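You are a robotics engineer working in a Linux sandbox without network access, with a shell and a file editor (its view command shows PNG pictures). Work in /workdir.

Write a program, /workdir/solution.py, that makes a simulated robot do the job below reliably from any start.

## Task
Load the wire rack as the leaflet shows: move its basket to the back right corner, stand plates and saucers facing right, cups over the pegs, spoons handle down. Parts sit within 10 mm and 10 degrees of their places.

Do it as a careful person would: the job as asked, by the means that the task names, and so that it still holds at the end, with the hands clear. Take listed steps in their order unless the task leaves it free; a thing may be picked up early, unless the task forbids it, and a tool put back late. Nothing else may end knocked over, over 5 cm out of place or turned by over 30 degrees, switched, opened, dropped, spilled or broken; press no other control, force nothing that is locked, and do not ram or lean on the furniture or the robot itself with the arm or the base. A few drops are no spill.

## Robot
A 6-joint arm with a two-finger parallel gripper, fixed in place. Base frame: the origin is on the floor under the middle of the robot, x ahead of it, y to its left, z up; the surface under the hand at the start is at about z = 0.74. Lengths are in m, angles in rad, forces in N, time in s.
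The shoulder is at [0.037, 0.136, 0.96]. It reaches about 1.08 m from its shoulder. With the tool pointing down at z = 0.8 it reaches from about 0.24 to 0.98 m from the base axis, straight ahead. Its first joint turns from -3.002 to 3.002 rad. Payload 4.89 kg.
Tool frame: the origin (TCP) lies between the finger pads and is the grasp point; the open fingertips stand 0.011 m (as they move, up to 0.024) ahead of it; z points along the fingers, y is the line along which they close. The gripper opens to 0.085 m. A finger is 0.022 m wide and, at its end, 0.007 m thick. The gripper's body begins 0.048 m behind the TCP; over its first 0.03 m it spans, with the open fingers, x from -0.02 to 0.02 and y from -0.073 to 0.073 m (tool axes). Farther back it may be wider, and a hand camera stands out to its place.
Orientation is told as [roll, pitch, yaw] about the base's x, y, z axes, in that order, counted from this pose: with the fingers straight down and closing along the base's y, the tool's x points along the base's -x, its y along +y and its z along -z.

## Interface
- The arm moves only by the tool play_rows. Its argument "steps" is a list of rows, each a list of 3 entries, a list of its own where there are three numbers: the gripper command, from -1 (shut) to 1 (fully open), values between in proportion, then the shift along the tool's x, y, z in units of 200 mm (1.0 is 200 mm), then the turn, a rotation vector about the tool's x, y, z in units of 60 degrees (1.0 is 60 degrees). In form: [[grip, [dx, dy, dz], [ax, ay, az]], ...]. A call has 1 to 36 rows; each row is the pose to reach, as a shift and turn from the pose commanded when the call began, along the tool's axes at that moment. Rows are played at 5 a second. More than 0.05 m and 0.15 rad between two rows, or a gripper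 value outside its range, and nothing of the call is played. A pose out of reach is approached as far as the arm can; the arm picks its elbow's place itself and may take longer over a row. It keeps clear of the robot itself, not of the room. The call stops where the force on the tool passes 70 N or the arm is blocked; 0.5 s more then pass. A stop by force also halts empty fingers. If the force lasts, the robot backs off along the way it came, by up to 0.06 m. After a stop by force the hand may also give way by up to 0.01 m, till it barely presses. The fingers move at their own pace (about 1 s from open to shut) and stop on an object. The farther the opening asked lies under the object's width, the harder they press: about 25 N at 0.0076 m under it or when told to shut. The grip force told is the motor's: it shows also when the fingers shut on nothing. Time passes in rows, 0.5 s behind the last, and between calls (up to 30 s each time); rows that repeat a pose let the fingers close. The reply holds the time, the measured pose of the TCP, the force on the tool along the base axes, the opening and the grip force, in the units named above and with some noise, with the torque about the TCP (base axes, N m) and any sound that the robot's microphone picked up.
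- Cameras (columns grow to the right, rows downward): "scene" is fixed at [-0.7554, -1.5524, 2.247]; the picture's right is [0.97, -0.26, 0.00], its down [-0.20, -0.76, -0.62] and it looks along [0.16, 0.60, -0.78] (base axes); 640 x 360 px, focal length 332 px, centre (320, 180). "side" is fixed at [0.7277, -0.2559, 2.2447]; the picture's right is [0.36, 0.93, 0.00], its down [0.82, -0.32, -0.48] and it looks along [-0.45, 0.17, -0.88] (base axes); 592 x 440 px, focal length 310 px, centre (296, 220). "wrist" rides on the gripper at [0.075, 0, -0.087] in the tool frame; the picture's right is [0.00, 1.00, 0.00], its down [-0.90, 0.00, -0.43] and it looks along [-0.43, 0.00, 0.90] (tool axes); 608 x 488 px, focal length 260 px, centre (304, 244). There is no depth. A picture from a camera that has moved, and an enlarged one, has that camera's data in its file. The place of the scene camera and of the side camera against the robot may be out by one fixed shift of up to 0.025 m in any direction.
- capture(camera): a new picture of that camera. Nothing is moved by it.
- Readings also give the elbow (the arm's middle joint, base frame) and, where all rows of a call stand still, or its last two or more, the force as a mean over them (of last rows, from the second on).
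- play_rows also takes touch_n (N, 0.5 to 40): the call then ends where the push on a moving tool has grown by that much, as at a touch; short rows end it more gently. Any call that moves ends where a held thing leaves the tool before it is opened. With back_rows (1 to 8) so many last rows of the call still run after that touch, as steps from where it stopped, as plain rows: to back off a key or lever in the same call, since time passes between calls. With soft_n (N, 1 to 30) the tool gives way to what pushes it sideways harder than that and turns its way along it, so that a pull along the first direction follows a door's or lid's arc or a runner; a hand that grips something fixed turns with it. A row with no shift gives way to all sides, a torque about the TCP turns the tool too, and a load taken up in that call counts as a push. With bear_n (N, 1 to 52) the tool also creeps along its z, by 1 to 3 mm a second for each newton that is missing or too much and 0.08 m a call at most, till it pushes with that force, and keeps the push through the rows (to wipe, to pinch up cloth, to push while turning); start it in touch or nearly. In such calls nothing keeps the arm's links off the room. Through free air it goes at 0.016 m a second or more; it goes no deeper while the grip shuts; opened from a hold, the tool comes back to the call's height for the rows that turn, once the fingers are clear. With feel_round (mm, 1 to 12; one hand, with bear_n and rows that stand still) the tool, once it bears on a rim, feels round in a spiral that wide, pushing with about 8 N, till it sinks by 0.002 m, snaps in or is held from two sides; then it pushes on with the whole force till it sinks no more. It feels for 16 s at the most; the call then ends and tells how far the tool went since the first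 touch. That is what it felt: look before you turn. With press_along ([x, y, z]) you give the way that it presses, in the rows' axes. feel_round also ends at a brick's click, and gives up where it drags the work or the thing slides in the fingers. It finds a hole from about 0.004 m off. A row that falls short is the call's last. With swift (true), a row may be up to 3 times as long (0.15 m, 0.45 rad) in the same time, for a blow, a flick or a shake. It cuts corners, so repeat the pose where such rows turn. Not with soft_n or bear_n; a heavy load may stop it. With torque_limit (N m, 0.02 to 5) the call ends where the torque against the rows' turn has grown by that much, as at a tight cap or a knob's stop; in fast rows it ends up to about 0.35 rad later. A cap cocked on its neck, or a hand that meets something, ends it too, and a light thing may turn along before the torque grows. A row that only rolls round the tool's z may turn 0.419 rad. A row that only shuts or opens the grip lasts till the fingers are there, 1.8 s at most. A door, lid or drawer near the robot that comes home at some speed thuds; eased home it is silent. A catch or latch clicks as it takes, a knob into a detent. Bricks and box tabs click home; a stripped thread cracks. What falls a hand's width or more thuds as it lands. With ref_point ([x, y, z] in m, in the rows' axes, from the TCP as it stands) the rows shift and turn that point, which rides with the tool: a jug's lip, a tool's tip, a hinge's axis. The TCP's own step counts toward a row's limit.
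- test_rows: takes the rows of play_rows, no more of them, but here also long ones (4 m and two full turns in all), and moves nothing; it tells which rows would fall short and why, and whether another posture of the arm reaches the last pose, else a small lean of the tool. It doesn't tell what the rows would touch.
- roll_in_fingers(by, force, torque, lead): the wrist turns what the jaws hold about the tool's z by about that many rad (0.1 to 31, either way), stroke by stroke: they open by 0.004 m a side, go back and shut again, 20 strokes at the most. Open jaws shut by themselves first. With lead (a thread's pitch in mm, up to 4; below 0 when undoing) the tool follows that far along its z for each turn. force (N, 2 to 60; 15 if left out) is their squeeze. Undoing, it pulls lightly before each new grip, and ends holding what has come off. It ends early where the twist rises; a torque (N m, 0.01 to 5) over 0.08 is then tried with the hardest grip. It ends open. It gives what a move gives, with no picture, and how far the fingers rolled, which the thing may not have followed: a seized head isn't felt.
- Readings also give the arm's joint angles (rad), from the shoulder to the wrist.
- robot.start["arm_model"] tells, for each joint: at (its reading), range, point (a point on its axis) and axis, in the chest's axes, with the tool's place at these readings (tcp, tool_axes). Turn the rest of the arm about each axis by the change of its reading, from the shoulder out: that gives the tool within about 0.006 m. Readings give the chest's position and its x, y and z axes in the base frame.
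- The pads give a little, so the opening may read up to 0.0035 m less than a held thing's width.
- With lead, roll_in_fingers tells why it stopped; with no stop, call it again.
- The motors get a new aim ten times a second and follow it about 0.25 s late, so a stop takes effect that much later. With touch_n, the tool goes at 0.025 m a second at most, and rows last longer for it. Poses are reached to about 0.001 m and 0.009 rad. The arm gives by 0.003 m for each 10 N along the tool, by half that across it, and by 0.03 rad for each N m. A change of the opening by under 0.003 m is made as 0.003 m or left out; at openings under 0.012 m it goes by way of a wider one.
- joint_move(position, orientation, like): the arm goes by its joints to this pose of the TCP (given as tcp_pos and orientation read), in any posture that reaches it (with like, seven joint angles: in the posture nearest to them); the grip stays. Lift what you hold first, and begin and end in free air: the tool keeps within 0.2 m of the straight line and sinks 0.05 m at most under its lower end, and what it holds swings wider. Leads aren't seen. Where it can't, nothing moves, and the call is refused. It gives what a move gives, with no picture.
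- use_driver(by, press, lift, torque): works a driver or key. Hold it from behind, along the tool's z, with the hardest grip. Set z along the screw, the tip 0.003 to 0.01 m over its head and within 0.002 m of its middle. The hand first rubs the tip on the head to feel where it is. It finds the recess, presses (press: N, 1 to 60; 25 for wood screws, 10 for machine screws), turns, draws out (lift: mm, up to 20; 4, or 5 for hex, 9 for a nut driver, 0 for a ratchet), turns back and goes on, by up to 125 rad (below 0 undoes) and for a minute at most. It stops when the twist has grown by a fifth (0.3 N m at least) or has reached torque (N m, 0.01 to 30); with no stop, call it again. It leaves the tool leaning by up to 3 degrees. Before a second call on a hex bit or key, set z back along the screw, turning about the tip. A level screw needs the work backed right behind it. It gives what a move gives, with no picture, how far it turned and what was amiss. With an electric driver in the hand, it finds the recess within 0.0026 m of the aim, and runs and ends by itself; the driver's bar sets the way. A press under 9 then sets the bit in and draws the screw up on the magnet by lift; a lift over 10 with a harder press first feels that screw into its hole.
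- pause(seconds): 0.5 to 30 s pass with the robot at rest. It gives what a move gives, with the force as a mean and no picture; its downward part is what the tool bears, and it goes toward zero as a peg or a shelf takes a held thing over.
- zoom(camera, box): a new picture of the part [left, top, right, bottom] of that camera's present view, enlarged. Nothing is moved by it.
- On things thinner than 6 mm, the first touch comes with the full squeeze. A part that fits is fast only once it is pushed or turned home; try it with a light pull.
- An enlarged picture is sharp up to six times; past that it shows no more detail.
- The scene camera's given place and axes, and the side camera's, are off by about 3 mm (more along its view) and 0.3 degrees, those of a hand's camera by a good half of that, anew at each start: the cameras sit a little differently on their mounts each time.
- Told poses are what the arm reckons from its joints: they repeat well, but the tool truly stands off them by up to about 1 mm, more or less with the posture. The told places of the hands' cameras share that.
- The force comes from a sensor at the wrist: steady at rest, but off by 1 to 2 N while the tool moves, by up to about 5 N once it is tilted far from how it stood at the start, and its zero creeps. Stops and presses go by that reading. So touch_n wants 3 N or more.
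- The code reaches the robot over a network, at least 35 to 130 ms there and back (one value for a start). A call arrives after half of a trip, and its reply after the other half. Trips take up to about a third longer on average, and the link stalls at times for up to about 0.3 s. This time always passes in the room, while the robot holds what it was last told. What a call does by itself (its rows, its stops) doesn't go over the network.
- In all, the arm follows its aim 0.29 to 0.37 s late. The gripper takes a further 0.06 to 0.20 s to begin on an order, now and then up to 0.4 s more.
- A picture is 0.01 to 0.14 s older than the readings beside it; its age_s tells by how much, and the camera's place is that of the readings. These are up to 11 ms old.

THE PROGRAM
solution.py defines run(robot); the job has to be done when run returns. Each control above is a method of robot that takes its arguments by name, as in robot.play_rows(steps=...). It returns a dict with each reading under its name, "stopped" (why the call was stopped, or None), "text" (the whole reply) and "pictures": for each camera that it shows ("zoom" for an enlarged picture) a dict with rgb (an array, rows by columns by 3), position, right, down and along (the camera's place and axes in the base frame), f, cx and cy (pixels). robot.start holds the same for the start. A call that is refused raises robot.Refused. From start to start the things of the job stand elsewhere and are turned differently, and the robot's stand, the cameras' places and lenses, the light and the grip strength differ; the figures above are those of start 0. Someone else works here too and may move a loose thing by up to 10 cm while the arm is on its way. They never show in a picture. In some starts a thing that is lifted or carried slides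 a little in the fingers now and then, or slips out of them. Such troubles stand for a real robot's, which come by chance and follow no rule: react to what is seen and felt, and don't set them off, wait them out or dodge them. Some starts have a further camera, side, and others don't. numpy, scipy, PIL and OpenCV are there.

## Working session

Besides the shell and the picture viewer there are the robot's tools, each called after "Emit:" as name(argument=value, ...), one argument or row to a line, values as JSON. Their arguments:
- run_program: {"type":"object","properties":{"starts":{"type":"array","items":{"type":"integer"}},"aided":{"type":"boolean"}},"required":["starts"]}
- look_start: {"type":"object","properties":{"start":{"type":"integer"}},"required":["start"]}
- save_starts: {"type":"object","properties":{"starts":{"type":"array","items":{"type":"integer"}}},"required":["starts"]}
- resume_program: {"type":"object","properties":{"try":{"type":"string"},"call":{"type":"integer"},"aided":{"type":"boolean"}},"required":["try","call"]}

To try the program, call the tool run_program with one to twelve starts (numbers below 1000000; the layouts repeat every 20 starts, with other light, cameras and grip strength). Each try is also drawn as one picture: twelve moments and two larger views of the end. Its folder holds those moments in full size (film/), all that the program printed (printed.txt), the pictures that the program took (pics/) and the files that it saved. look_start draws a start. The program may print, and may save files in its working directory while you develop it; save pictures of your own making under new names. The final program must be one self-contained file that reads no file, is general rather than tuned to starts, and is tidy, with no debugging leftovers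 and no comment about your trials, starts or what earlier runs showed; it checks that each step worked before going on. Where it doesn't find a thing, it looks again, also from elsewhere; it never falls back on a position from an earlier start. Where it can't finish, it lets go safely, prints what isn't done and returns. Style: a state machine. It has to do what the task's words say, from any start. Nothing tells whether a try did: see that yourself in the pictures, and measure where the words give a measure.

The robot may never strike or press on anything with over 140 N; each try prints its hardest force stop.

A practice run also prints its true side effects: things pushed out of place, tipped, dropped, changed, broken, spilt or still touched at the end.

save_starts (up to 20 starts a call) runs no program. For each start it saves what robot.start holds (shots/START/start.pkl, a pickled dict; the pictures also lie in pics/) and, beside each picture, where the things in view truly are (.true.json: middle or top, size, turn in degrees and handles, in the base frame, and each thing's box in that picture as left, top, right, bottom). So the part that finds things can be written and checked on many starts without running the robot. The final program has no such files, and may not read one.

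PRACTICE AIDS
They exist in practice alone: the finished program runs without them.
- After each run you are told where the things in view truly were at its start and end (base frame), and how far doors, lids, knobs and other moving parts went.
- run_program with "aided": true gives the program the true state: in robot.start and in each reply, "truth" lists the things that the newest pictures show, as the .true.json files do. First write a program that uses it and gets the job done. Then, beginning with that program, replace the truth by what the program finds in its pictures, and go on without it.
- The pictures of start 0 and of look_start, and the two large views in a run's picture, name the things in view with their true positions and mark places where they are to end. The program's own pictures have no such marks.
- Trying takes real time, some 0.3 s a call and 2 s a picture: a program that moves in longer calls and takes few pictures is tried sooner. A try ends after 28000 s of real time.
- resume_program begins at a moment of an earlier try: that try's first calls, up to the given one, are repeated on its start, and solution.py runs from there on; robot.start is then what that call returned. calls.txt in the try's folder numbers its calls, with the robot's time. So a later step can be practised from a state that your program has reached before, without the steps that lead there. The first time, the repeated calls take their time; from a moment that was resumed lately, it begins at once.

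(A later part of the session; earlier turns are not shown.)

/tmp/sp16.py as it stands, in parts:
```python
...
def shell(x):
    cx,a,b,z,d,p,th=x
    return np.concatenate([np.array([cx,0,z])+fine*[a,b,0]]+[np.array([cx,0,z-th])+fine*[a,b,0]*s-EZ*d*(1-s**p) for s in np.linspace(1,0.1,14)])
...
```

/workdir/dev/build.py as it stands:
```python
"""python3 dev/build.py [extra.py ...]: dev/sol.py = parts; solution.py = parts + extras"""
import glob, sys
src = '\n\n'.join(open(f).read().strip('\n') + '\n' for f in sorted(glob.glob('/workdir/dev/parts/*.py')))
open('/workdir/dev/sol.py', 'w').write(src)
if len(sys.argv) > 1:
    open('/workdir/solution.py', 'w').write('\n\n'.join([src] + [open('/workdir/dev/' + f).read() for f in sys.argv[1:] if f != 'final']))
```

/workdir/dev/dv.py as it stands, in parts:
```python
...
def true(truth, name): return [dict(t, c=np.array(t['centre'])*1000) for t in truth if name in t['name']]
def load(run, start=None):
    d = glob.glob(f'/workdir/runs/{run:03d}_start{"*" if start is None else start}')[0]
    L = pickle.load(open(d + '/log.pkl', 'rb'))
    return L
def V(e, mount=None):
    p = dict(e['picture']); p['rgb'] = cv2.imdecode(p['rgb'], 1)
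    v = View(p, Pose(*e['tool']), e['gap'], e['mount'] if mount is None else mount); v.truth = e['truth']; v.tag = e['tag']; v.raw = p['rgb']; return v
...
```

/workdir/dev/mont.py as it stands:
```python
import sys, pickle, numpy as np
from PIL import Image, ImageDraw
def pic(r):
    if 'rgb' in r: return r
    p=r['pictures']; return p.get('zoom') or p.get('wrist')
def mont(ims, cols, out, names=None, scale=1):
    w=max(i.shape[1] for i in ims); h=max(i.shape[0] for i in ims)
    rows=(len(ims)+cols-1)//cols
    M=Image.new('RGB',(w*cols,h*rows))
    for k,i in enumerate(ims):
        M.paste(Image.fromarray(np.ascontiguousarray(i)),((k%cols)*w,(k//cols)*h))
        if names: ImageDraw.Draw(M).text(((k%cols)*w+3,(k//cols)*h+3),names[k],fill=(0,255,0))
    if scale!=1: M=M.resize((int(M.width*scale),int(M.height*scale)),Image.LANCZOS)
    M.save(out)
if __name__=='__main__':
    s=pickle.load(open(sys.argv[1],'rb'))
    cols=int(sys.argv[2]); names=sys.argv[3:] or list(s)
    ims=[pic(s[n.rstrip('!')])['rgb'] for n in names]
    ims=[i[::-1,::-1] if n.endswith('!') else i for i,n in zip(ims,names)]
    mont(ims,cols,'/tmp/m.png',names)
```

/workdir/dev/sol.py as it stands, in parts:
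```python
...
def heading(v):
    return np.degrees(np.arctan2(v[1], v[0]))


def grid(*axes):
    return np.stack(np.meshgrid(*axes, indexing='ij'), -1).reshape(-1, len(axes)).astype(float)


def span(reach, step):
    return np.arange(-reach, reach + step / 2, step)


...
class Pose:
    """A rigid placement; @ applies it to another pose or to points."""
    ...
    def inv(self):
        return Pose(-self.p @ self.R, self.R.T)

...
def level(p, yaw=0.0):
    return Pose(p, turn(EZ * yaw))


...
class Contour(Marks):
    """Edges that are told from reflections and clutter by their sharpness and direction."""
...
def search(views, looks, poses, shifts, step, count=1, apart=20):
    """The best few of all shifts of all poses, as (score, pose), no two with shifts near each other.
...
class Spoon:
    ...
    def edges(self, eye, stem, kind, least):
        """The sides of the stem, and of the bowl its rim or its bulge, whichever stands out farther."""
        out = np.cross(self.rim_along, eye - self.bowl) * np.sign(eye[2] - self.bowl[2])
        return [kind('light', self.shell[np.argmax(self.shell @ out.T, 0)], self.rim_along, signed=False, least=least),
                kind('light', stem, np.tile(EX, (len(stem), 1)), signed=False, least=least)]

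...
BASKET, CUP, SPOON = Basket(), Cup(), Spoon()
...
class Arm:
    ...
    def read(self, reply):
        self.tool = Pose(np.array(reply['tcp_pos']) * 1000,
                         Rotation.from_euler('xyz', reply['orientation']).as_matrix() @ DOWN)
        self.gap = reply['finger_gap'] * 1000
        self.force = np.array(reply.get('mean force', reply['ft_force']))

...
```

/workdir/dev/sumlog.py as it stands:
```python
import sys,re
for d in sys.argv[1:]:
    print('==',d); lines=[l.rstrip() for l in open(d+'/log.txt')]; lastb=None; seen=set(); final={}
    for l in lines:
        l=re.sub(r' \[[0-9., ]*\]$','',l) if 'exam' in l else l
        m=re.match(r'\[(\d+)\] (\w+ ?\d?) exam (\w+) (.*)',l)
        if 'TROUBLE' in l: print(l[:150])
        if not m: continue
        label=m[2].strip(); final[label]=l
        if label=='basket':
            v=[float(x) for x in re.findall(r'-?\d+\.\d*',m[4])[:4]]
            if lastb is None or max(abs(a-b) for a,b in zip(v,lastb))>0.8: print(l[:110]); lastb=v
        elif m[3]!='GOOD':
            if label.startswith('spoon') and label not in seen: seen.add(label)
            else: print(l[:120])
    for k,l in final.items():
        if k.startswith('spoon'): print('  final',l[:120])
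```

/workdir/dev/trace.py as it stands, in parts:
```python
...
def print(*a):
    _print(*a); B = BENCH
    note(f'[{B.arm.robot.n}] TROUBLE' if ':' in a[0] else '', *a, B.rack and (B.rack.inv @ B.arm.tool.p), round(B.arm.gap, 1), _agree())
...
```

Emit:
run_program(
  starts=[46,27,34,41],
  aided=true,
)

```text
start 46: the program ran to its end; ended at 1142 s after 744 calls; force stops 0; side effects: none; picture: runs/024_start46/film.png
truly, at the start (base frame, m): slotted basket middle [0.239, 0.44, 0.844], turned -45.0 degrees; tea plate middle [0.115, 0.604, 0.845], turned -45.0 degrees; tea plate middle [0.017, 0.701, 0.845], turned -45.0 degrees; tea plate middle [0.09, 0.628, 0.845], turned -45.0 degrees; small saucer middle [0.141, 0.577, 0.835], turned -45.0 degrees; small saucer middle [0.043, 0.675, 0.835], turned -45.0 degrees; small saucer middle [0.068, 0.651, 0.835], turned -45.0 degrees; demitasse cup middle [0.529, 0.274, 0.792], turned -45.0 degrees; coffee spoon middle [0.427, 0.212, 0.773], turned 45.0 degrees; demitasse cup middle [0.6, 0.204, 0.792], turned -45.0 degrees; coffee spoon middle [0.464, 0.174, 0.773], turned 45.0 degrees; demitasse cup middle [0.591, 0.337, 0.792], turned -45.0 degrees; coffee spoon middle [0.502, 0.137, 0.773], turned 45.0 degrees; demitasse cup middle [0.662, 0.266, 0.792], turned -45.0 degrees; coffee spoon middle [0.539, 0.099, 0.773], turned 45.0 degrees
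truly, at the end (base frame, m): slotted basket middle [0.453, 0.452, 0.844], turned -44.0 degrees; tea plate middle [0.177, 0.502, 0.859], turned -48.0 degrees; tea plate middle [0.22, 0.459, 0.86], turned -42.0 degrees; tea plate middle [0.199, 0.48, 0.859], turned -43.0 degrees; small saucer middle [0.243, 0.435, 0.849], turned -52.0 degrees; small saucer middle [0.288, 0.392, 0.849], turned -40.0 degrees; small saucer middle [0.265, 0.413, 0.849], turned -49.0 degrees; demitasse cup middle [0.291, 0.591, 0.812], turned -135.0 degrees; coffee spoon middle [0.409, 0.501, 0.852], turned 45.0 degrees; demitasse cup middle [0.413, 0.354, 0.812], turned 30.0 degrees; coffee spoon middle [0.504, 0.408, 0.852], turned 46.0 degrees; demitasse cup middle [0.355, 0.525, 0.812], turned -60.0 degrees; coffee spoon middle [0.437, 0.474, 0.852], turned 46.0 degrees; demitasse cup middle [0.349, 0.292, 0.812], turned -180.0 degrees; coffee spoon middle [0.478, 0.434, 0.852], turned 46.0 degrees; small wire rack middle [0.318, 0.439, 0.814], turned -45.0 degrees
cup 1: it is no longer where it was seen
The rack is loaded.

start 27: the program ran to its end; ended at 1062 s after 679 calls; force stops 0; side effects: none; picture: runs/024_start27/film.png
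truly, at the start (base frame, m): slotted basket middle [0.58, 0.142, 0.844], turned -90.0 degrees; tea plate middle [0.608, 0.346, 0.845], turned -90.0 degrees; tea plate middle [0.608, 0.484, 0.845], turned -90.0 degrees; tea plate middle [0.608, 0.381, 0.845], turned -90.0 degrees; small saucer middle [0.608, 0.309, 0.835], turned -90.0 degrees; small saucer middle [0.608, 0.447, 0.835], turned -90.0 degrees; demitasse cup middle [0.668, -0.18, 0.792], turned -90.0 degrees; coffee spoon middle [0.552, -0.152, 0.773], turned 0.0 degrees; demitasse cup middle [0.668, -0.28, 0.792], turned -90.0 degrees; coffee spoon middle [0.552, -0.205, 0.773], turned 0.0 degrees; demitasse cup middle [0.756, -0.18, 0.792], turned -90.0 degrees; coffee spoon middle [0.552, -0.258, 0.773], turned 0.0 degrees; demitasse cup middle [0.756, -0.28, 0.792], turned -90.0 degrees; coffee spoon middle [0.552, -0.311, 0.773], turned 0.0 degrees
truly, at the end (base frame, m): slotted basket middle [0.74, 0.0, 0.844], turned -90.0 degrees; tea plate middle [0.58, 0.231, 0.859], turned -94.0 degrees; tea plate middle [0.58, 0.169, 0.86], turned -85.0 degrees; tea plate middle [0.58, 0.2, 0.86], turned -91.0 degrees; small saucer middle [0.58, 0.135, 0.849], turned -94.0 degrees; small saucer middle [0.58, 0.074, 0.849], turned -91.0 degrees; small saucer middle [0.58, 0.104, 0.849], turned -92.0 degrees; demitasse cup middle [0.723, 0.21, 0.812], turned -45.0 degrees; coffee spoon middle [0.744, 0.064, 0.852], turned 2.0 degrees; demitasse cup middle [0.643, -0.041, 0.812], turned 177.0 degrees; coffee spoon middle [0.744, -0.068, 0.852], turned 0.0 degrees; demitasse cup middle [0.723, 0.12, 0.812], turned 90.0 degrees; coffee spoon middle [0.744, 0.027, 0.852], turned 1.0 degrees; demitasse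 cup middle [0.551, -0.043, 0.812], turned -46.0 degrees; coffee spoon middle [0.744, -0.031, 0.852], turned 0.0 degrees; small wire rack middle [0.635, 0.085, 0.814], turned -90.0 degrees
spoon 4: it slipped out of the fingers
The rack is loaded.

start 34: the program ran to its end; ended at 1097 s after 658 calls; force stops 0; side effects: none; picture: runs/024_start34/film.png
truly, at the start (base frame, m): slotted basket middle [0.48, 0.242, 0.844], turned -90.0 degrees; tea plate middle [0.508, 0.446, 0.845], turned -90.0 degrees; tea plate middle [0.508, 0.584, 0.845], turned -90.0 degrees; tea plate middle [0.508, 0.481, 0.845], turned -90.0 degrees; small saucer middle [0.508, 0.409, 0.835], turned -90.0 degrees; small saucer middle [0.508, 0.547, 0.835], turned -90.0 degrees; demitasse cup middle [0.568, -0.08, 0.792], turned -90.0 degrees; coffee spoon middle [0.452, -0.052, 0.773], turned 0.0 degrees; demitasse cup middle [0.568, -0.18, 0.792], turned -90.0 degrees; coffee spoon middle [0.452, -0.105, 0.773], turned 0.0 degrees; demitasse cup middle [0.656, -0.08, 0.792], turned -90.0 degrees; coffee spoon middle [0.452, -0.158, 0.773], turned 0.0 degrees; demitasse cup middle [0.656, -0.18, 0.792], turned -90.0 degrees; coffee spoon middle [0.452, -0.211, 0.773], turned 0.0 degrees; small wire rack middle [0.535, 0.185, 0.814], turned -90.0 degrees; rack kit board middle [0.538, 0.185, 0.796], turned -90.0 degrees
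truly, at the end (base frame, m): slotted basket middle [0.639, 0.099, 0.844], turned -90.0 degrees; tea plate middle [0.48, 0.331, 0.859], turned -88.0 degrees; tea plate middle [0.48, 0.269, 0.859], turned -87.0 degrees; tea plate middle [0.48, 0.3, 0.86], turned -89.0 degrees; small saucer middle [0.48, 0.236, 0.849], turned -97.0 degrees; small saucer middle [0.48, 0.174, 0.849], turned -95.0 degrees; small saucer middle [0.48, 0.205, 0.849], turned -93.0 degrees; demitasse cup middle [0.624, 0.311, 0.812], turned 135.0 degrees; coffee spoon middle [0.644, 0.165, 0.852], turned 1.0 degrees; demitasse cup middle [0.543, 0.058, 0.812], turned -15.0 degrees; coffee spoon middle [0.644, 0.032, 0.852], turned -1.0 degrees; demitasse cup middle [0.624, 0.22, 0.812], turned -135.0 degrees; coffee spoon middle [0.644, 0.127, 0.852], turned 0.0 degrees; demitasse cup middle [0.454, 0.058, 0.812], turned 135.0 degrees; coffee spoon middle [0.643, 0.07, 0.852], turned 0.0 degrees; small wire rack middle [0.535, 0.185, 0.814], turned -90.0 degrees
The rack is loaded.

start 41: the program ran to its end; ended at 1029 s after 660 calls; force stops 0; side effects: none; picture: runs/024_start41/film.png
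truly, at the start (base frame, m): slotted basket middle [0.53, 0.142, 0.844], turned -90.0 degrees; tea plate middle [0.558, 0.346, 0.845], turned -90.0 degrees; tea plate middle [0.558, 0.484, 0.845], turned -90.0 degrees; tea plate middle [0.558, 0.381, 0.845], turned -90.0 degrees; small saucer middle [0.558, 0.309, 0.835], turned -90.0 degrees; small saucer middle [0.558, 0.447, 0.835], turned -90.0 degrees; small saucer middle [0.558, 0.412, 0.835], turned -90.0 degrees; demitasse cup middle [0.618, -0.18, 0.792], turned -90.0 degrees; coffee spoon middle [0.502, -0.152, 0.773], turned 0.0 degrees; demitasse cup middle [0.618, -0.28, 0.792], turned -90.0 degrees; coffee spoon middle [0.502, -0.205, 0.773], turned 0.0 degrees; demitasse cup middle [0.706, -0.18, 0.792], turned -90.0 degrees; coffee spoon middle [0.502, -0.258, 0.773], turned 0.0 degrees; demitasse cup middle [0.706, -0.28, 0.792], turned -90.0 degrees; coffee spoon middle [0.502, -0.311, 0.773], turned 0.0 degrees; small wire rack middle [0.585, 0.085, 0.814], turned -90.0 degrees
truly, at the end (base frame, m): slotted basket middle [0.69, 0.0, 0.844], turned -90.0 degrees; tea plate middle [0.53, 0.23, 0.859], turned -94.0 degrees; tea plate middle [0.53, 0.169, 0.859], turned -86.0 degrees; tea plate middle [0.53, 0.199, 0.859], turned -88.0 degrees; small saucer middle [0.53, 0.135, 0.848], turned -94.0 degrees; small saucer middle [0.53, 0.074, 0.849], turned -91.0 degrees; small saucer middle [0.53, 0.105, 0.849], turned -92.0 degrees; demitasse cup middle [0.674, 0.212, 0.812], turned -180.0 degrees; coffee spoon middle [0.694, 0.065, 0.852], turned 1.0 degrees; demitasse cup middle [0.593, -0.042, 0.812], turned -15.0 degrees; coffee spoon middle [0.695, -0.064, 0.852], turned 1.0 degrees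; demitasse cup middle [0.672, 0.121, 0.812], turned -57.0 degrees; coffee spoon middle [0.694, 0.028, 0.852], turned -1.0 degrees; demitasse cup middle [0.503, -0.042, 0.812], turned -45.0 degrees; coffee spoon middle [0.694, -0.028, 0.852], turned 2.0 degrees; small wire rack middle [0.585, 0.085, 0.814], turned -90.0 degrees
cup 2: it is no longer where it was seen
The rack is loaded.
```

```bash
cd /workdir; python3 dev/sumlog.py runs/024_start*; for d in runs/024_start*; do echo $d; grep -h "exam bad" $d/log.txt | grep spoon | cut -c1-90; done
```

```text
== runs/024_start27
[39] basket exam GOOD [101.3 -84.8  82.1] y-0.1 t0.0 | T[101 -84  82] y-90 t0
[434] TROUBLE spoon 4: it slipped out of the fingers [ -69.  -290.1  172.1] 0.0 []
  final [666] spoon 1 exam GOOD [105.9 -21.2  90.1] lean[5. 1.] f1 | T[106 -20  90] y2 t96
  final [672] spoon 4 exam GOOD [ 105.6 -152.9   90. ] lean[5. 0.] f0 | T[ 106 -152   90] y0 t95
  final [678] spoon 2 exam GOOD [106.  -58.   89.9] lean[4. 0.] f0 | T[106 -57  90] y1 t95
  final [611] spoon 3 exam GOOD [ 105.6 -116.1   90.1] lean[ 6. -0.] f-0 | T[ 106 -115   90] y0 t96
== runs/024_start34
[39] basket exam GOOD [101.5 -85.9  82.1] y0.2 t0.0 | T[102 -85  82] y-90 t0
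  final [645] spoon 1 exam GOOD [105.9 -19.3  90.2] lean[ 5. -0.] f1 | T[106 -19  90] y1 t95
  final [651] spoon 4 exam GOOD [ 105.6 -152.7   90.2] lean[ 5. -0.] f-1 | T[ 106 -152   90] y-1 t95
  final [657] spoon 2 exam GOOD [105.9 -57.6  90.5] lean[4. 0.] f0 | T[106 -57  90] y0 t95
  final [590] spoon 3 exam GOOD [ 105.4 -114.7   90.1] lean[ 5. -0.] f1 | T[ 105 -114   90] y0 t95
== runs/024_start41
[39] basket exam GOOD [101.9 -85.4  82.2] y0.1 t0.0 | T[102 -84  83] y-90 t0
[266] TROUBLE cup 2: it is no longer where it was seen [ 116.9 -265.5   91.6] 69.8 [0.0]
[595] basket exam GOOD [102.3 -84.4  82.1] y0.3 t0.0 | T[102 -84  83] y-90 t0
  final [647] spoon 1 exam GOOD [106.4 -20.1  90.2] lean[5. 0.] f-0 | T[106 -19  91] y1 t96
  final [653] spoon 4 exam GOOD [ 106.8 -148.3   90. ] lean[ 4. -0.] f1 | T[ 108 -148   91] y1 t94
  final [659] spoon 2 exam GOOD [106.5 -57.2  90.3] lean[4. 0.] f-1 | T[106 -56  91] y-1 t95
  final [592] spoon 3 exam GOOD [ 106.5 -113.1   90. ] lean[6. 0.] f2 | T[ 107 -112   91] y2 t97
== runs/024_start46
[39] basket exam GOOD [102.  -85.8  82.1] y0.5 t0.0 | T[102 -85  83] y-89 t0
[231] TROUBLE cup 1: it is no longer where it was seen [  30.  -264.9   92.7] 70.0 [0.04]
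[649] spoon 1 exam bad [ 94.7 -21.5  89.7] lean[-9. -0.] f1 | T[ 93 -21  90] y-179 t83
  final [676] spoon 1 exam GOOD [106.  -19.   90.3] lean[ 5. -0.] f1 | T[106 -19  91] y0 t96
  final [731] spoon 4 exam GOOD [ 107.2 -152.5   90.2] lean[4. 0.] f1 | T[ 107 -152   91] y1 t95
  final [737] spoon 2 exam GOOD [107.1 -58.5  90.1] lean[3. 0.] f-1 | T[106 -58  91] y1 t93
  final [743] spoon 3 exam GOOD [ 107.  -115.5   90.1] lean[ 4. -0.] f2 | T[ 107 -115   91] y1 t94
runs/024_start27
[388] spoon 1 exam bad [108.7 -16.7  86.6] lean[10. 14.] f178 | T[108 -16  87] y52 t79 [0.
[468] spoon 4 exam bad [ 109.3 -151.3   88.7] lean[11.  1.] f180 | T[ 109 -151   89] y5 t7
[526] spoon 2 exam bad [109.6 -53.6  88.6] lean[9. 3.] f169 | T[108 -52  89] y18 t80 [0.9,
[584] spoon 3 exam bad [ 108.5 -115.7   88.9] lean[11.  1.] f-173 | T[ 108 -115   89] y1 t
runs/024_start34
[389] spoon 1 exam bad [109.1 -16.   87.5] lean[11.  9.] f178 | T[108 -15  88] y40 t79 [0.
[447] spoon 4 exam bad [ 109.2 -154.3   87.3] lean[ 12. -14.] f-177 | T[ 109 -153   87] y-
[505] spoon 2 exam bad [109.2 -58.7  88.8] lean[10. -3.] f173 | T[108 -58  89] y-14 t79 [0
[563] spoon 3 exam bad [ 108.8 -114.4   87.8] lean[11. 11.] f-180 | T[ 108 -114   88] y44 
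runs/024_start41
[391] spoon 1 exam bad [109.5 -17.6  88.9] lean[ 9. -5.] f-167 | T[108 -17  90] y-27 t82 [
[449] spoon 4 exam bad [ 110.4 -148.    87.3] lean[10. 12.] f178 | T[ 109 -147   89] y47 t
[507] spoon 2 exam bad [108.7 -56.6  88.1] lean[ 11. -10.] f-171 | T[108 -55  89] y-44 t81
[565] spoon 3 exam bad [ 108.9 -114.1   87.7] lean[12. 11.] f177 | T[ 109 -113   89] y44 t
runs/024_start46
[387] spoon 1 exam bad [109.2 -16.1  88.9] lean[11. -4.] f-175 | T[108 -15  90] y-21 t79 [
[445] spoon 4 exam bad [ 111.  -152.    87.8] lean[11.  5.] f-180 | T[ 111 -151   90] y24 
[503] spoon 2 exam bad [108.9 -57.9  87.9] lean[ 11. -10.] f169 | T[108 -57  89] y-45 t78 
[561] spoon 3 exam bad [ 110.1 -114.    87.2] lean[10. 10.] f-173 | T[ 109 -113   89] y44 
[649] spoon 1 exam bad [ 94.7 -21.5  89.7] lean[-9. -0.] f1 | T[ 93 -21  90] y-179 t83 [0.
```

View /workdir/runs/024_start34/film.png

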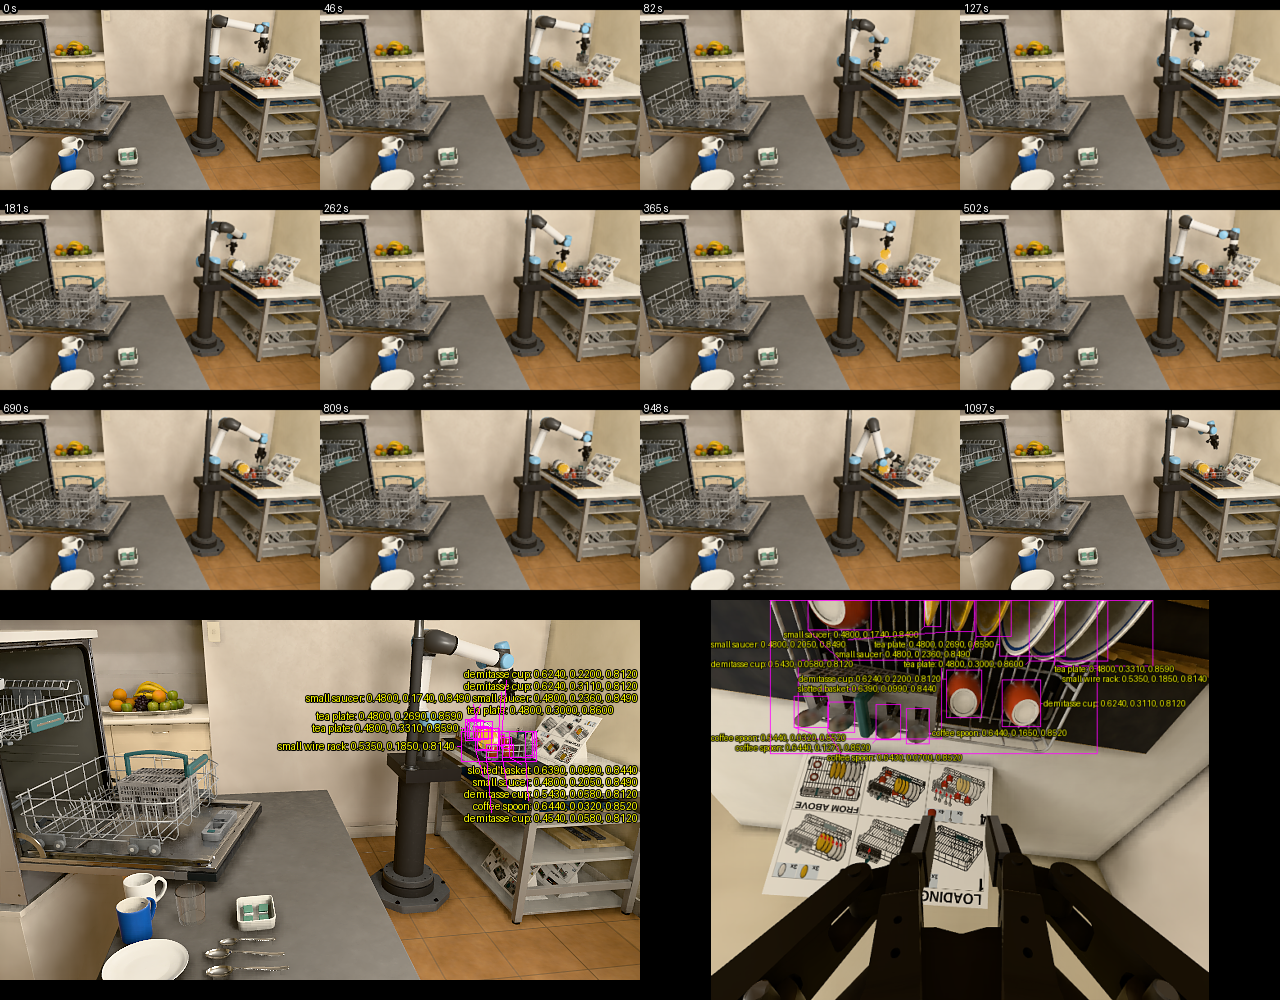

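```bash
cd /workdir; grep -n -A8 -B3 "slipped" runs/024_start27/log.txt | cut -c1-160; grep -n "spoon 1\|spoon 2\|spoon 3\|spoon 4" runs/024_start46/log.txt | cut -c1-110; sed -n '/^\[480\]\|spoon 2 find/,/spoon 2 exam GOOD/p' runs/024_start46/log.txt | head -36 | cut -c1-150
```

```text
126-[418] basket exam GOOD [101.5 -84.7  82. ] y-0.1 t0.0 | T[102 -84  82] y-90 t0 [0.45, 0.85, 0.85]
127-[423] spoon 4 find 3 [ -86.8 -289.2   11.2] y-0 | T[ -86 -288   11] y0 t0 [0.18, 0.26, 0.34, 0.28, 0.38, 0.32]
128-  [431] took 6.9 yaw-0 [ -87.8 -289.1   11.2] y-0 | T[ -86 -289   12] y1 t0 [0.9]
129:[434] TROUBLE spoon 4: it slipped out of the fingers [ -69.  -290.1  172.1] 0.0 []
130-      [438] travel [140.1 -84.6 214.3] 18.1 [-0.5 -1.   0.4] B T[102 -84  82] y-90 t0 S T[107 -20  90] y1 t95
131-  rack [637.4  83.5 761.5] 0.07 [0.44]
132-[440] basket exam GOOD [101.5 -84.7  82.1] y0.0 t0.0 | T[102 -84  82] y-90 t0 [0.44, 0.85, 0.85]
133-[445] spoon 4 find 3 [-113.4 -290.     7.7] y-3 | T[-113 -289    9] y-3 t6 [0.91, 0.28, 0.26, 0.37, 0.3, 0.41]
134-  [453] took 6.9 yaw-4 [-114.2 -289.9    7.8] y-4 | T[-113 -289    9] y-3 t6 [0.86]
135-      [455] travel [  83.5 -150.7  213.3] 6.9 [ 1.5 -0.9 -2.4] B T[102 -84  82] y-90 t0 S T[ 101 -151  195] y9 t88
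136-      [457] insert [  83.9 -150.1  199.6] 6.9 [ 2.  -0.5 -3.2] B T[102 -84  82] y-90 t0 S T[ 101 -150  182] y16 t88
137-      [458] feel [  83.5 -150.   170.3] 6.9 [ 2.  -0.8 -2.7] B T[102 -84  82] y-90 t0 S T[ 101 -151  152] y18 t88
91:[364] spoon 1 find 4 [ -85.8 -236.7   11.2] y0 | T[ -85 -237   12] y0 t0 [0.99, 0.28, 0.25, 0.3, 0.31, 0.41
99:[387] spoon 1 exam bad [109.2 -16.1  88.9] lean[11. -4.] f-175 | T[108 -15  90] y-21 t79 [0.86, 0.85, 0.63,
121:[414] spoon 1 exam GOOD [105.8 -21.7  90.2] lean[ 5. -0.] f-0 | T[106 -21  91] y-1 t94 [0.92, 0.84, 0.86, 
125:[422] spoon 4 find 3 [ -86.  -289.8   11.3] y0 | T[ -86 -290   12] y0 t0 [0.27, 0.24, 0.3, 0.28, 0.38, 0.3
133:[445] spoon 4 exam bad [ 111.  -152.    87.8] lean[11.  5.] f-180 | T[ 111 -151   90] y24 t79 [0.9, 0.69, 
155:[472] spoon 4 exam GOOD [ 107.5 -153.    89.8] lean[5. 0.] f1 | T[ 108 -153   91] y1 t95 [0.95, 0.84, 0.95
159:[480] spoon 2 find 2 [ -85.9 -342.7   11.7] y0 | T[ -85 -343   12] y0 t0 [0.27, 0.38, 0.37, 0.34, 0.24, 0.
167:[503] spoon 2 exam bad [108.9 -57.9  87.9] lean[ 11. -10.] f169 | T[108 -57  89] y-45 t78 [0.83, 0.8, 0.83
189:[530] spoon 2 exam GOOD [106.5 -59.2  90. ] lean[4. 0.] f-1 | T[107 -59  91] y-1 t93 [0.86, 0.72, 0.86, 0.
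193:[538] spoon 3 find 1 [ -86.  -395.5   11.8] y0 | T[ -86 -396   12] y0 t0 [0.27, 0.36, 0.24, 0.23, 0.18, 0.
201:[561] spoon 3 exam bad [ 110.1 -114.    87.2] lean[10. 10.] f-173 | T[ 109 -113   89] y44 t78 [0.85, 0.89,
223:[588] spoon 3 exam GOOD [ 106.7 -115.4   90.2] lean[ 4. -0.] f2 | T[ 107 -115   91] y1 t94 [0.87, 0.87, 0.
236:[649] spoon 1 exam bad [ 94.7 -21.5  89.7] lean[-9. -0.] f1 | T[ 93 -21  90] y-179 t83 [0.95, 0.89, 0.76, 
258:[676] spoon 1 exam GOOD [106.  -19.   90.3] lean[ 5. -0.] f1 | T[106 -19  91] y0 t96 [0.93, 0.69, 0.67, 0.
271:[731] spoon 4 exam GOOD [ 107.2 -152.5   90.2] lean[4. 0.] f1 | T[ 107 -152   91] y1 t95 [0.93, 0.8, 0.93,
272:[737] spoon 2 exam GOOD [107.1 -58.5  90.1] lean[3. 0.] f-1 | T[106 -58  91] y1 t93 [0.89, 0.85, 0.62, 0.6
273:[743] spoon 3 exam GOOD [ 107.  -115.5   90.1] lean[ 4. -0.] f2 | T[ 107 -115   91] y1 t94 [0.89, 0.86, 0.
[480] spoon 2 find 2 [ -85.9 -342.7   11.7] y0 | T[ -85 -343   12] y0 t0 [0.27, 0.38, 0.37, 0.34, 0.24, 0.23]
  [488] took 6.8 yaw-0 [ -86.6 -343.1   11.7] y-0 | T[ -86 -343   12] y0 t1 [0.98]
      [490] travel [ 84.1 -39.3 212.5] 6.8 [-1.3  3.1 -1. ] B T[103 -86  83] y-89 t0 S T[103 -44 195] y89 t91
      [492] insert [ 86.2 -41.1 200.2] 6.8 [-0.1  3.8 -0.5] B T[103 -86  83] y-89 t0 S T[104 -46 183] y90 t91
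      [493] feel [ 85.8 -46.  170.5] 6.8 [-0.9  3.  -0.7] B T[103 -86  83] y-89 t0 S T[105 -51 153] y90 t91
      [494] feel [ 86.1 -52.5 129.4] 6.8 [-0.5  3.  -0.4] B T[103 -86  83] y-89 t0 S T[104 -57 112] y89 t91
      [495] release [ 86.1 -52.5 129.4] 12.8 [-0.5  3.3 -0.6] B T[103 -86  83] y-89 t0 S T[108 -57  89] y-45 t78
      [496] insert [ 72.6 -49.  129.4] 12.8 [-0.1  3.2 -0.7] B T[103 -86  83] y-89 t0 S T[108 -57  89] y-45 t78
[503] spoon 2 exam bad [108.9 -57.9  87.9] lean[ 11. -10.] f169 | T[108 -57  89] y-45 t78 [0.83, 0.8, 0.83, 0.67, 0.71, 0.79]
      [504] travel [138.4 -85.3 213.7] 12.8 [ 0.4  0.7 -0.5] B T[103 -86  83] y-89 t0 S T[108 -57  89] y-45 t78
  rack [320.8 440.1 761.3] 44.85 [0.45]
[506] basket exam GOOD [102.4 -85.7  82.1] y0.7 t0.0 | T[103 -85  83] y-89 t0 [0.45, 0.84, 0.83]
      [507] travel [113.9 -71.9 184.5] 44.0 [ 1.   0.1 -0.2] B T[103 -85  83] y-89 t0 S T[108 -57  89] y-45 t78
      [508] reach [113.8 -71.8 185.8] 44.0 [ 0.7  0.9 -0.5] B T[103 -85  83] y-89 t0 S T[108 -57  89] y-45 t78
      [510] feel [108.6 -66.7 150.6] 44.0 [0.8 0.5 0.2] B T[103 -85  83] y-89 t0 S T[108 -57  89] y-45 t78
      [511] close [108.7 -66.8 150.6] 7.2 [0.7 0.7 0.3] B T[102 -85  83] y-89 t0 S T[102 -56  90] y-61 t84
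  [511] took 7.2 yaw-89 [103.4 -57.6  89. ] lean[  6. -10.] f-178 | T[102 -56  90] y-61 t84 []
      [512] lift [112.2 -70.9 180.1] 7.2 [ 0.6  0.7 -0.4] B T[102 -86  83] y-89 t0 S T[106 -61 120] y-61 t84
      [513] stand [103.4 -54.9 182.9] 6.8 [ 0.4  0.9 -0.6] B T[102 -86  83] y-89 t0 S T[103 -56 121] y-129 t90
      [514] stand [100.3 -60.2 181.4] 6.8 [-0.2  1.  -0.4] B T[102 -86  83] y-89 t0 S T[101 -59 120] y63 t90
      [516] feel [110.1 -59.  159.7] 6.8 [-0.6  0.5 -0.2] B T[102 -86  83] y-89 t0 S T[106 -58  98] y2 t93
      [517] feel [110.1 -59.  152.6] 6.8 [0.2 0.3 1.1] B T[103 -85  83] y-90 t0 S T[106 -58  91] y1 t93
    touch [ 0.4 -0.4 -9.4] [0.2 0.3 1.1]
      [519] feel [110.1 -59.  152.6] 6.8 [ 0.2  1.  -0.4] B T[103 -85  83] y-90 t0 S T[106 -58  91] y2 t93
    touch [ 0.4 -0.4 -9.4] [ 0.2  1.  -0.4]
    felt [ 0.3 -0.5  0. ]
      [521] seat [110.1 -59.  152.6] 6.8 [ 0.2  0.6 -0.5] B T[103 -85  83] y-90 t0 S T[106 -58  91] y2 t93
      [522] release [110.2 -58.9 152.6] 32.0 [ 0.2  0.4 -0.5] B T[103 -85  83] y-90 t0 S T[107 -59  91] y-1 t93
      [523] stand [110.2 -58.9 187.6] 32.0 [ 0.3  0.9 -0.9] B T[103 -85  83] y-90 t0 S T[107 -59  91] y-1 t93
      [524] travel [110.1 -59.  211.9] 32.0 [ 0.   0.6 -0.3] B T[103 -85  83] y-90 t0 S T[107 -59  91] y-1 t93
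[530] spoon 2 exam GOOD [106.5 -59.2  90. ] lean[4. 0.] f-1 | T[107 -59  91] y-1 t93 [0.86, 0.72, 0.86, 0.71, 0.64, 0.86]
```

```bash
cd /workdir; cat > /tmp/sf.py <<'E'
exec(open('/workdir/dev/dv.py').read())
cases=[]
L=load(22,16); es={e['n']:e for e in L if 'find' in e['tag']}
cases+= [('22',[es[181],es[183]]),('22',[es[192],es[194]])]
for run,st,k in ((23,16,6),(24,27,5),(24,46,2),(24,34,2),(24,41,2)):
    L=load(run,st); es=[e for e in L if e.get('place','') and 'spoon' in e['place'] and 'find' in e['tag']]
    cases+=[(f'{run}_{st}',es[2*i:2*i+2]) for i in range(k)]
def bowl_looks(eye):
    return [Contour('light', SPOON.shell[:36:2]-SPOON.bowl, SPOON.rim_along[::2], signed=False)]
def looks(eye):
    return SPOON.edges(eye, SPOON.stem, Contour, 0.1)
for name,es in cases:
    views=[V(e) for e in es]; rack=Pose(*es[-1]['rack']); t=time.time()
    tr=[(rack.inv@s['c']).round().astype(int).tolist() for s in true(es[-1]['truth'],'coffee') if (rack.inv@s['c'])[2]<30]
    print(name,es[0]['n'],tr)
    shifts = grid(span(240, 3), span(160, 3), [0]) @ rack.R.T
    for z in (11,-15):
        bowls=search(views,bowl_looks,[rack@level((-30,-355,z),yaw) for yaw in range(0,180,20)],shifts,3,6,15)
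        print('   ',z,[(round(float(s),2),*(rack.inv@p.p)[:2].astype(int).tolist(),round(heading((rack.inv@p).x))) for s,p in bowls])
    print('   ',round(time.time()-t,1))
E
python3 /tmp/sf.py 2>&1 | cut -c1-190
```

```text
22 181 [[-116, -290, 9], [-98, -468, -20]]
    11 [(0.84, -68, -290, 0), (0.35, -66, -476, 140), (0.33, -101, -437, 0), (0.3, -51, -479, 160), (0.29, -66, -275, 160), (0.29, -80, -437, 0)]
    -15 [(0.56, -54, -491, 160), (0.45, -69, -287, 160), (0.31, -99, -443, 0), (0.29, -78, -461, 160), (0.26, -56, -416, 20), (0.25, -111, -269, 160)]
    3.9
22 192 [[-115, -290, 9], [-98, -468, -20]]
    11 [(0.79, -69, -290, 0), (0.37, -66, -476, 140), (0.33, -93, -436, 0), (0.32, -65, -275, 160), (0.3, -51, -478, 160), (0.29, -102, -275, 0)]
    -15 [(0.58, -54, -490, 160), (0.47, -69, -287, 160), (0.31, -78, -460, 160), (0.3, -101, -442, 0), (0.27, -111, -269, 160), (0.26, -57, -415, 20)]
    3.3
23_16 7 [[-87, -237, 11], [-87, -290, 11], [-87, -343, 11], [-87, -396, 11]]
    11 [(0.57, -39, -236, 0), (0.51, -39, -290, 0), (0.48, -39, -395, 0), (0.44, -39, -344, 0), (0.27, -66, -311, 100), (0.26, -72, -410, 160)]
    -15 [(0.31, -147, -248, 100), (0.29, -33, -221, 0), (0.26, -30, -398, 0), (0.26, -147, -305, 100), (0.26, -147, -365, 100), (0.26, -30, -281, 0)]
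    3.2
23_16 29 [[-115, -233, 9], [-87, -289, 11], [-87, -342, 11], [-87, -395, 11]]
    11 [(0.5, -69, -239, 0), (0.48, -39, -395, 0), (0.45, -39, -290, 0), (0.44, -38, -341, 0), (0.29, -72, -269, 40), (0.28, -144, -251, 100)]
    -15 [(0.36, -65, -227, 0), (0.3, -147, -241, 100), (0.28, -147, -305, 100), (0.26, -147, -365, 100), (0.25, -30, -281, 160), (0.24, -30, -341, 20)]
    3.1
23_16 87 [[-87, -290, 11], [-87, -343, 11], [-87, -396, 11]]
    11 [(0.53, -39, -290, 0), (0.47, -39, -344, 0), (0.41, -39, -395, 0), (0.25, -69, -365, 80), (0.25, -66, -308, 140), (0.25, -78, -410, 0)]
    -15 [(0.27, -147, -305, 100), (0.27, -30, -281, 0), (0.27, -147, -377, 80), (0.26, -29, -341, 0), (0.25, -32, -407, 0), (0.22, -147, -326, 80)]
    3.2
23_16 109 [[35, -321, 8], [-87, -342, 11], [-87, -395, 11]]
    11 [(0.57, -39, -395, 0), (0.47, -38, -341, 0), (0.25, -75, -407, 160), (0.25, -69, -365, 80), (0.24, -144, -368, 100), (0.23, -137, -407, 140)]
    -15 [(0.28, -147, -365, 100), (0.26, -147, -230, 100), (0.25, -29, -341, 20), (0.25, -30, -407, 0), (0.24, -147, -278, 100), (0.24, -147, -248, 100)]
    3.1
23_16 169 [[35, -323, 2], [-87, -396, 11]]
    11 [(0.47, -39, -395, 0), (0.25, -72, -410, 160), (0.25, -87, -407, 0), (0.23, -69, -380, 20), (0.22, -135, -407, 160), (0.21, -114, -407, 20)]
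    -15 [(0.25, -30, -398, 0), (0.23, -147, -314, 100), (0.23, -147, -332, 100), (0.22, -147, -386, 100), (0.22, -147, -230, 100), (0.22, -147, -266, 100)]
    3.0
23_16 191 [[35, -323, 2], [-60, -395, 7]]
    11 [(0.52, -15, -404, 160), (0.27, -57, -407, 0), (0.22, -72, -374, 0), (0.22, -113, -404, 140), (0.21, -86, -209, 0), (0.21, -143, -392, 100)]
    -15 [(0.32, -3, -416, 160), (0.24, -146, -401, 100), (0.24, -147, -230, 100), (0.23, -65, -386, 0), (0.23, -8, -401, 160), (0.22, -146, -374, 100)]
    3.0
24_27 362 [[-86, -235, 11], [-86, -288, 11], [-86, -341, 11], [-86, -394, 11]]
    11 [(0.53, -39, -236, 0), (0.51, -42, -395, 0), (0.49, -39, -290, 0), (0.46, -39, -341, 0), (0.3, -66, -308, 140), (0.27, -81, -407, 0)]
    -15 [(0.32, -30, -221, 160), (0.31, -147, -248, 100), (0.28, -147, -365, 100), (0.27, -147, -305, 100), (0.27, -30, -281, 0), (0.26, -30, -407, 0)]
    3.0
24_27 420 [[-86, -288, 11], [-86, -341, 11], [-86, -394, 11]]
    11 [(0.53, -39, -290, 0), (0.5, -42, -395, 0), (0.46, -39, -344, 0), (0.3, -66, -308, 140), (0.28, -75, -410, 160), (0.27, -66, -362, 140)]
    -15 [(0.29, -147, -305, 100), (0.27, -147, -365, 100), (0.27, -30, -407, 0), (0.26, -29, -281, 0), (0.26, -30, -338, 0), (0.24, -114, -272, 160)]
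    3.0
24_27 442 [[-113, -289, 9], [-86, -341, 11], [-86, -394, 11]]
    11 [(0.66, -69, -293, 0), (0.54, -39, -395, 0), (0.51, -39, -341, 0), (0.32, -66, -323, 40), (0.27, -144, -368, 80), (0.27, -72, -380, 20)]
    -15 [(0.33, -62, -296, 0), (0.3, -147, -305, 100), (0.29, -147, -365, 100), (0.28, -30, -338, 0), (0.27, -30, -407, 0), (0.24, -114, -419, 160)]
    3.0
24_27 500 [[-86, -342, 11], [-86, -395, 11]]
    11 [(0.53, -39, -344, 0), (0.44, -39, -395, 0), (0.29, -63, -374, 60), (0.26, -81, -407, 0), (0.26, -75, -359, 0), (0.25, -138, -407, 140)]
    -15 [(0.29, -147, -365, 100), (0.26, -33, -407, 0), (0.26, -30, -341, 0), (0.24, -147, -383, 80), (0.24, -147, -326, 80), (0.23, -147, -233, 100)]
    3.0
24_27 558 [[-86, -394, 11]]
    11 [(0.54, -42, -395, 0), (0.27, -138, -407, 140), (0.27, -75, -410, 160), (0.25, -63, -374, 60), (0.23, -90, -407, 0), (0.22, -66, -209, 0)]
    -15 [(0.27, -33, -407, 0), (0.24, -114, -419, 160), (0.24, -141, -419, 160), (0.23, -147, -383, 80), (0.23, -147, -257, 100), (0.22, -147, -218, 100)]
    3.1
24_46 361 [[-85, -237, 12], [-86, -290, 12], [-85, -343, 12], [-86, -396, 12]]
    11 [(0.74, -39, -235, 0), (0.7, -39, -289, 0), (0.63, -39, -343, 0), (0.55, -39, -394, 0), (0.3, -143, -250, 100), (0.3, -72, -410, 160)]
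    -15 [(0.36, -29, -220, 0), (0.34, -146, -247, 100), (0.32, -29, -397, 0), (0.31, -29, -280, 0), (0.3, -30, -337, 0), (0.28, -146, -308, 100)]
    3.1
24_46 419 [[-86, -290, 12], [-86, -343, 12], [-86, -396, 12]]
    11 [(0.73, -39, -289, 0), (0.68, -39, -343, 0), (0.58, -39, -397, 0), (0.3, -75, -409, 160), (0.29, -135, -407, 160), (0.29, -113, -364, 140)]
    -15 [(0.33, -29, -280, 0), (0.3, -147, -364, 100), (0.3, -146, -307, 100), (0.29, -30, -406, 0), (0.28, -30, -337, 0), (0.26, -113, -419, 160)]
    3.1
24_34 363 [[-86, -237, 11], [-86, -290, 11], [-86, -343, 11], [-86, -396, 11]]
    11 [(0.63, -39, -290, 0), (0.62, -39, -236, 0), (0.59, -39, -344, 0), (0.51, -39, -398, 0), (0.26, -63, -311, 120), (0.25, -117, -260, 60)]
    -15 [(0.29, -147, -248, 100), (0.29, -30, -233, 0), (0.28, -147, -365, 100), (0.28, -147, -308, 100), (0.27, -63, -203, 0), (0.27, -29, -281, 0)]
    3.3
24_34 421 [[-85, -290, 11], [-85, -343, 11], [-85, -396, 11]]
    11 [(0.61, -39, -290, 0), (0.58, -39, -344, 0), (0.48, -39, -398, 0), (0.27, -75, -305, 0), (0.25, -69, -380, 20), (0.24, -114, -365, 140)]
    -15 [(0.29, -147, -308, 100), (0.28, -147, -365, 100), (0.26, -30, -281, 0), (0.25, -30, -398, 0), (0.24, -30, -341, 0), (0.23, -120, -308, 80)]
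    3.0
24_41 365 [[-85, -237, 12], [-85, -290, 12], [-85, -343, 12], [-85, -396, 12]]
    11 [(0.7, -38, -235, 0), (0.68, -38, -289, 0), (0.64, -38, -343, 0), (0.54, -38, -397, 0), (0.28, -134, -406, 160), (0.26, -65, -379, 20)]
    -15 [(0.31, -30, -232, 0), (0.29, -29, -280, 0), (0.27, -146, -247, 100), (0.27, -146, -364, 100), (0.27, -29, -397, 0), (0.26, -146, -307, 100)]
    3.0
24_41 423 [[-85, -290, 12], [-85, -343, 12], [-85, -396, 12]]
    11 [(0.69, -39, -289, 0), (0.63, -39, -343, 0), (0.55, -39, -397, 0), (0.27, -71, -412, 0), (0.27, -143, -358, 100), (0.26, -75, -304, 0)]
    -15 [(0.29, -30, -280, 0), (0.27, -146, -364, 100), (0.27, -146, -307, 100), (0.27, -30, -397, 0), (0.26, -30, -340, 0), (0.22, -146, -235, 100)]
    3.0
```

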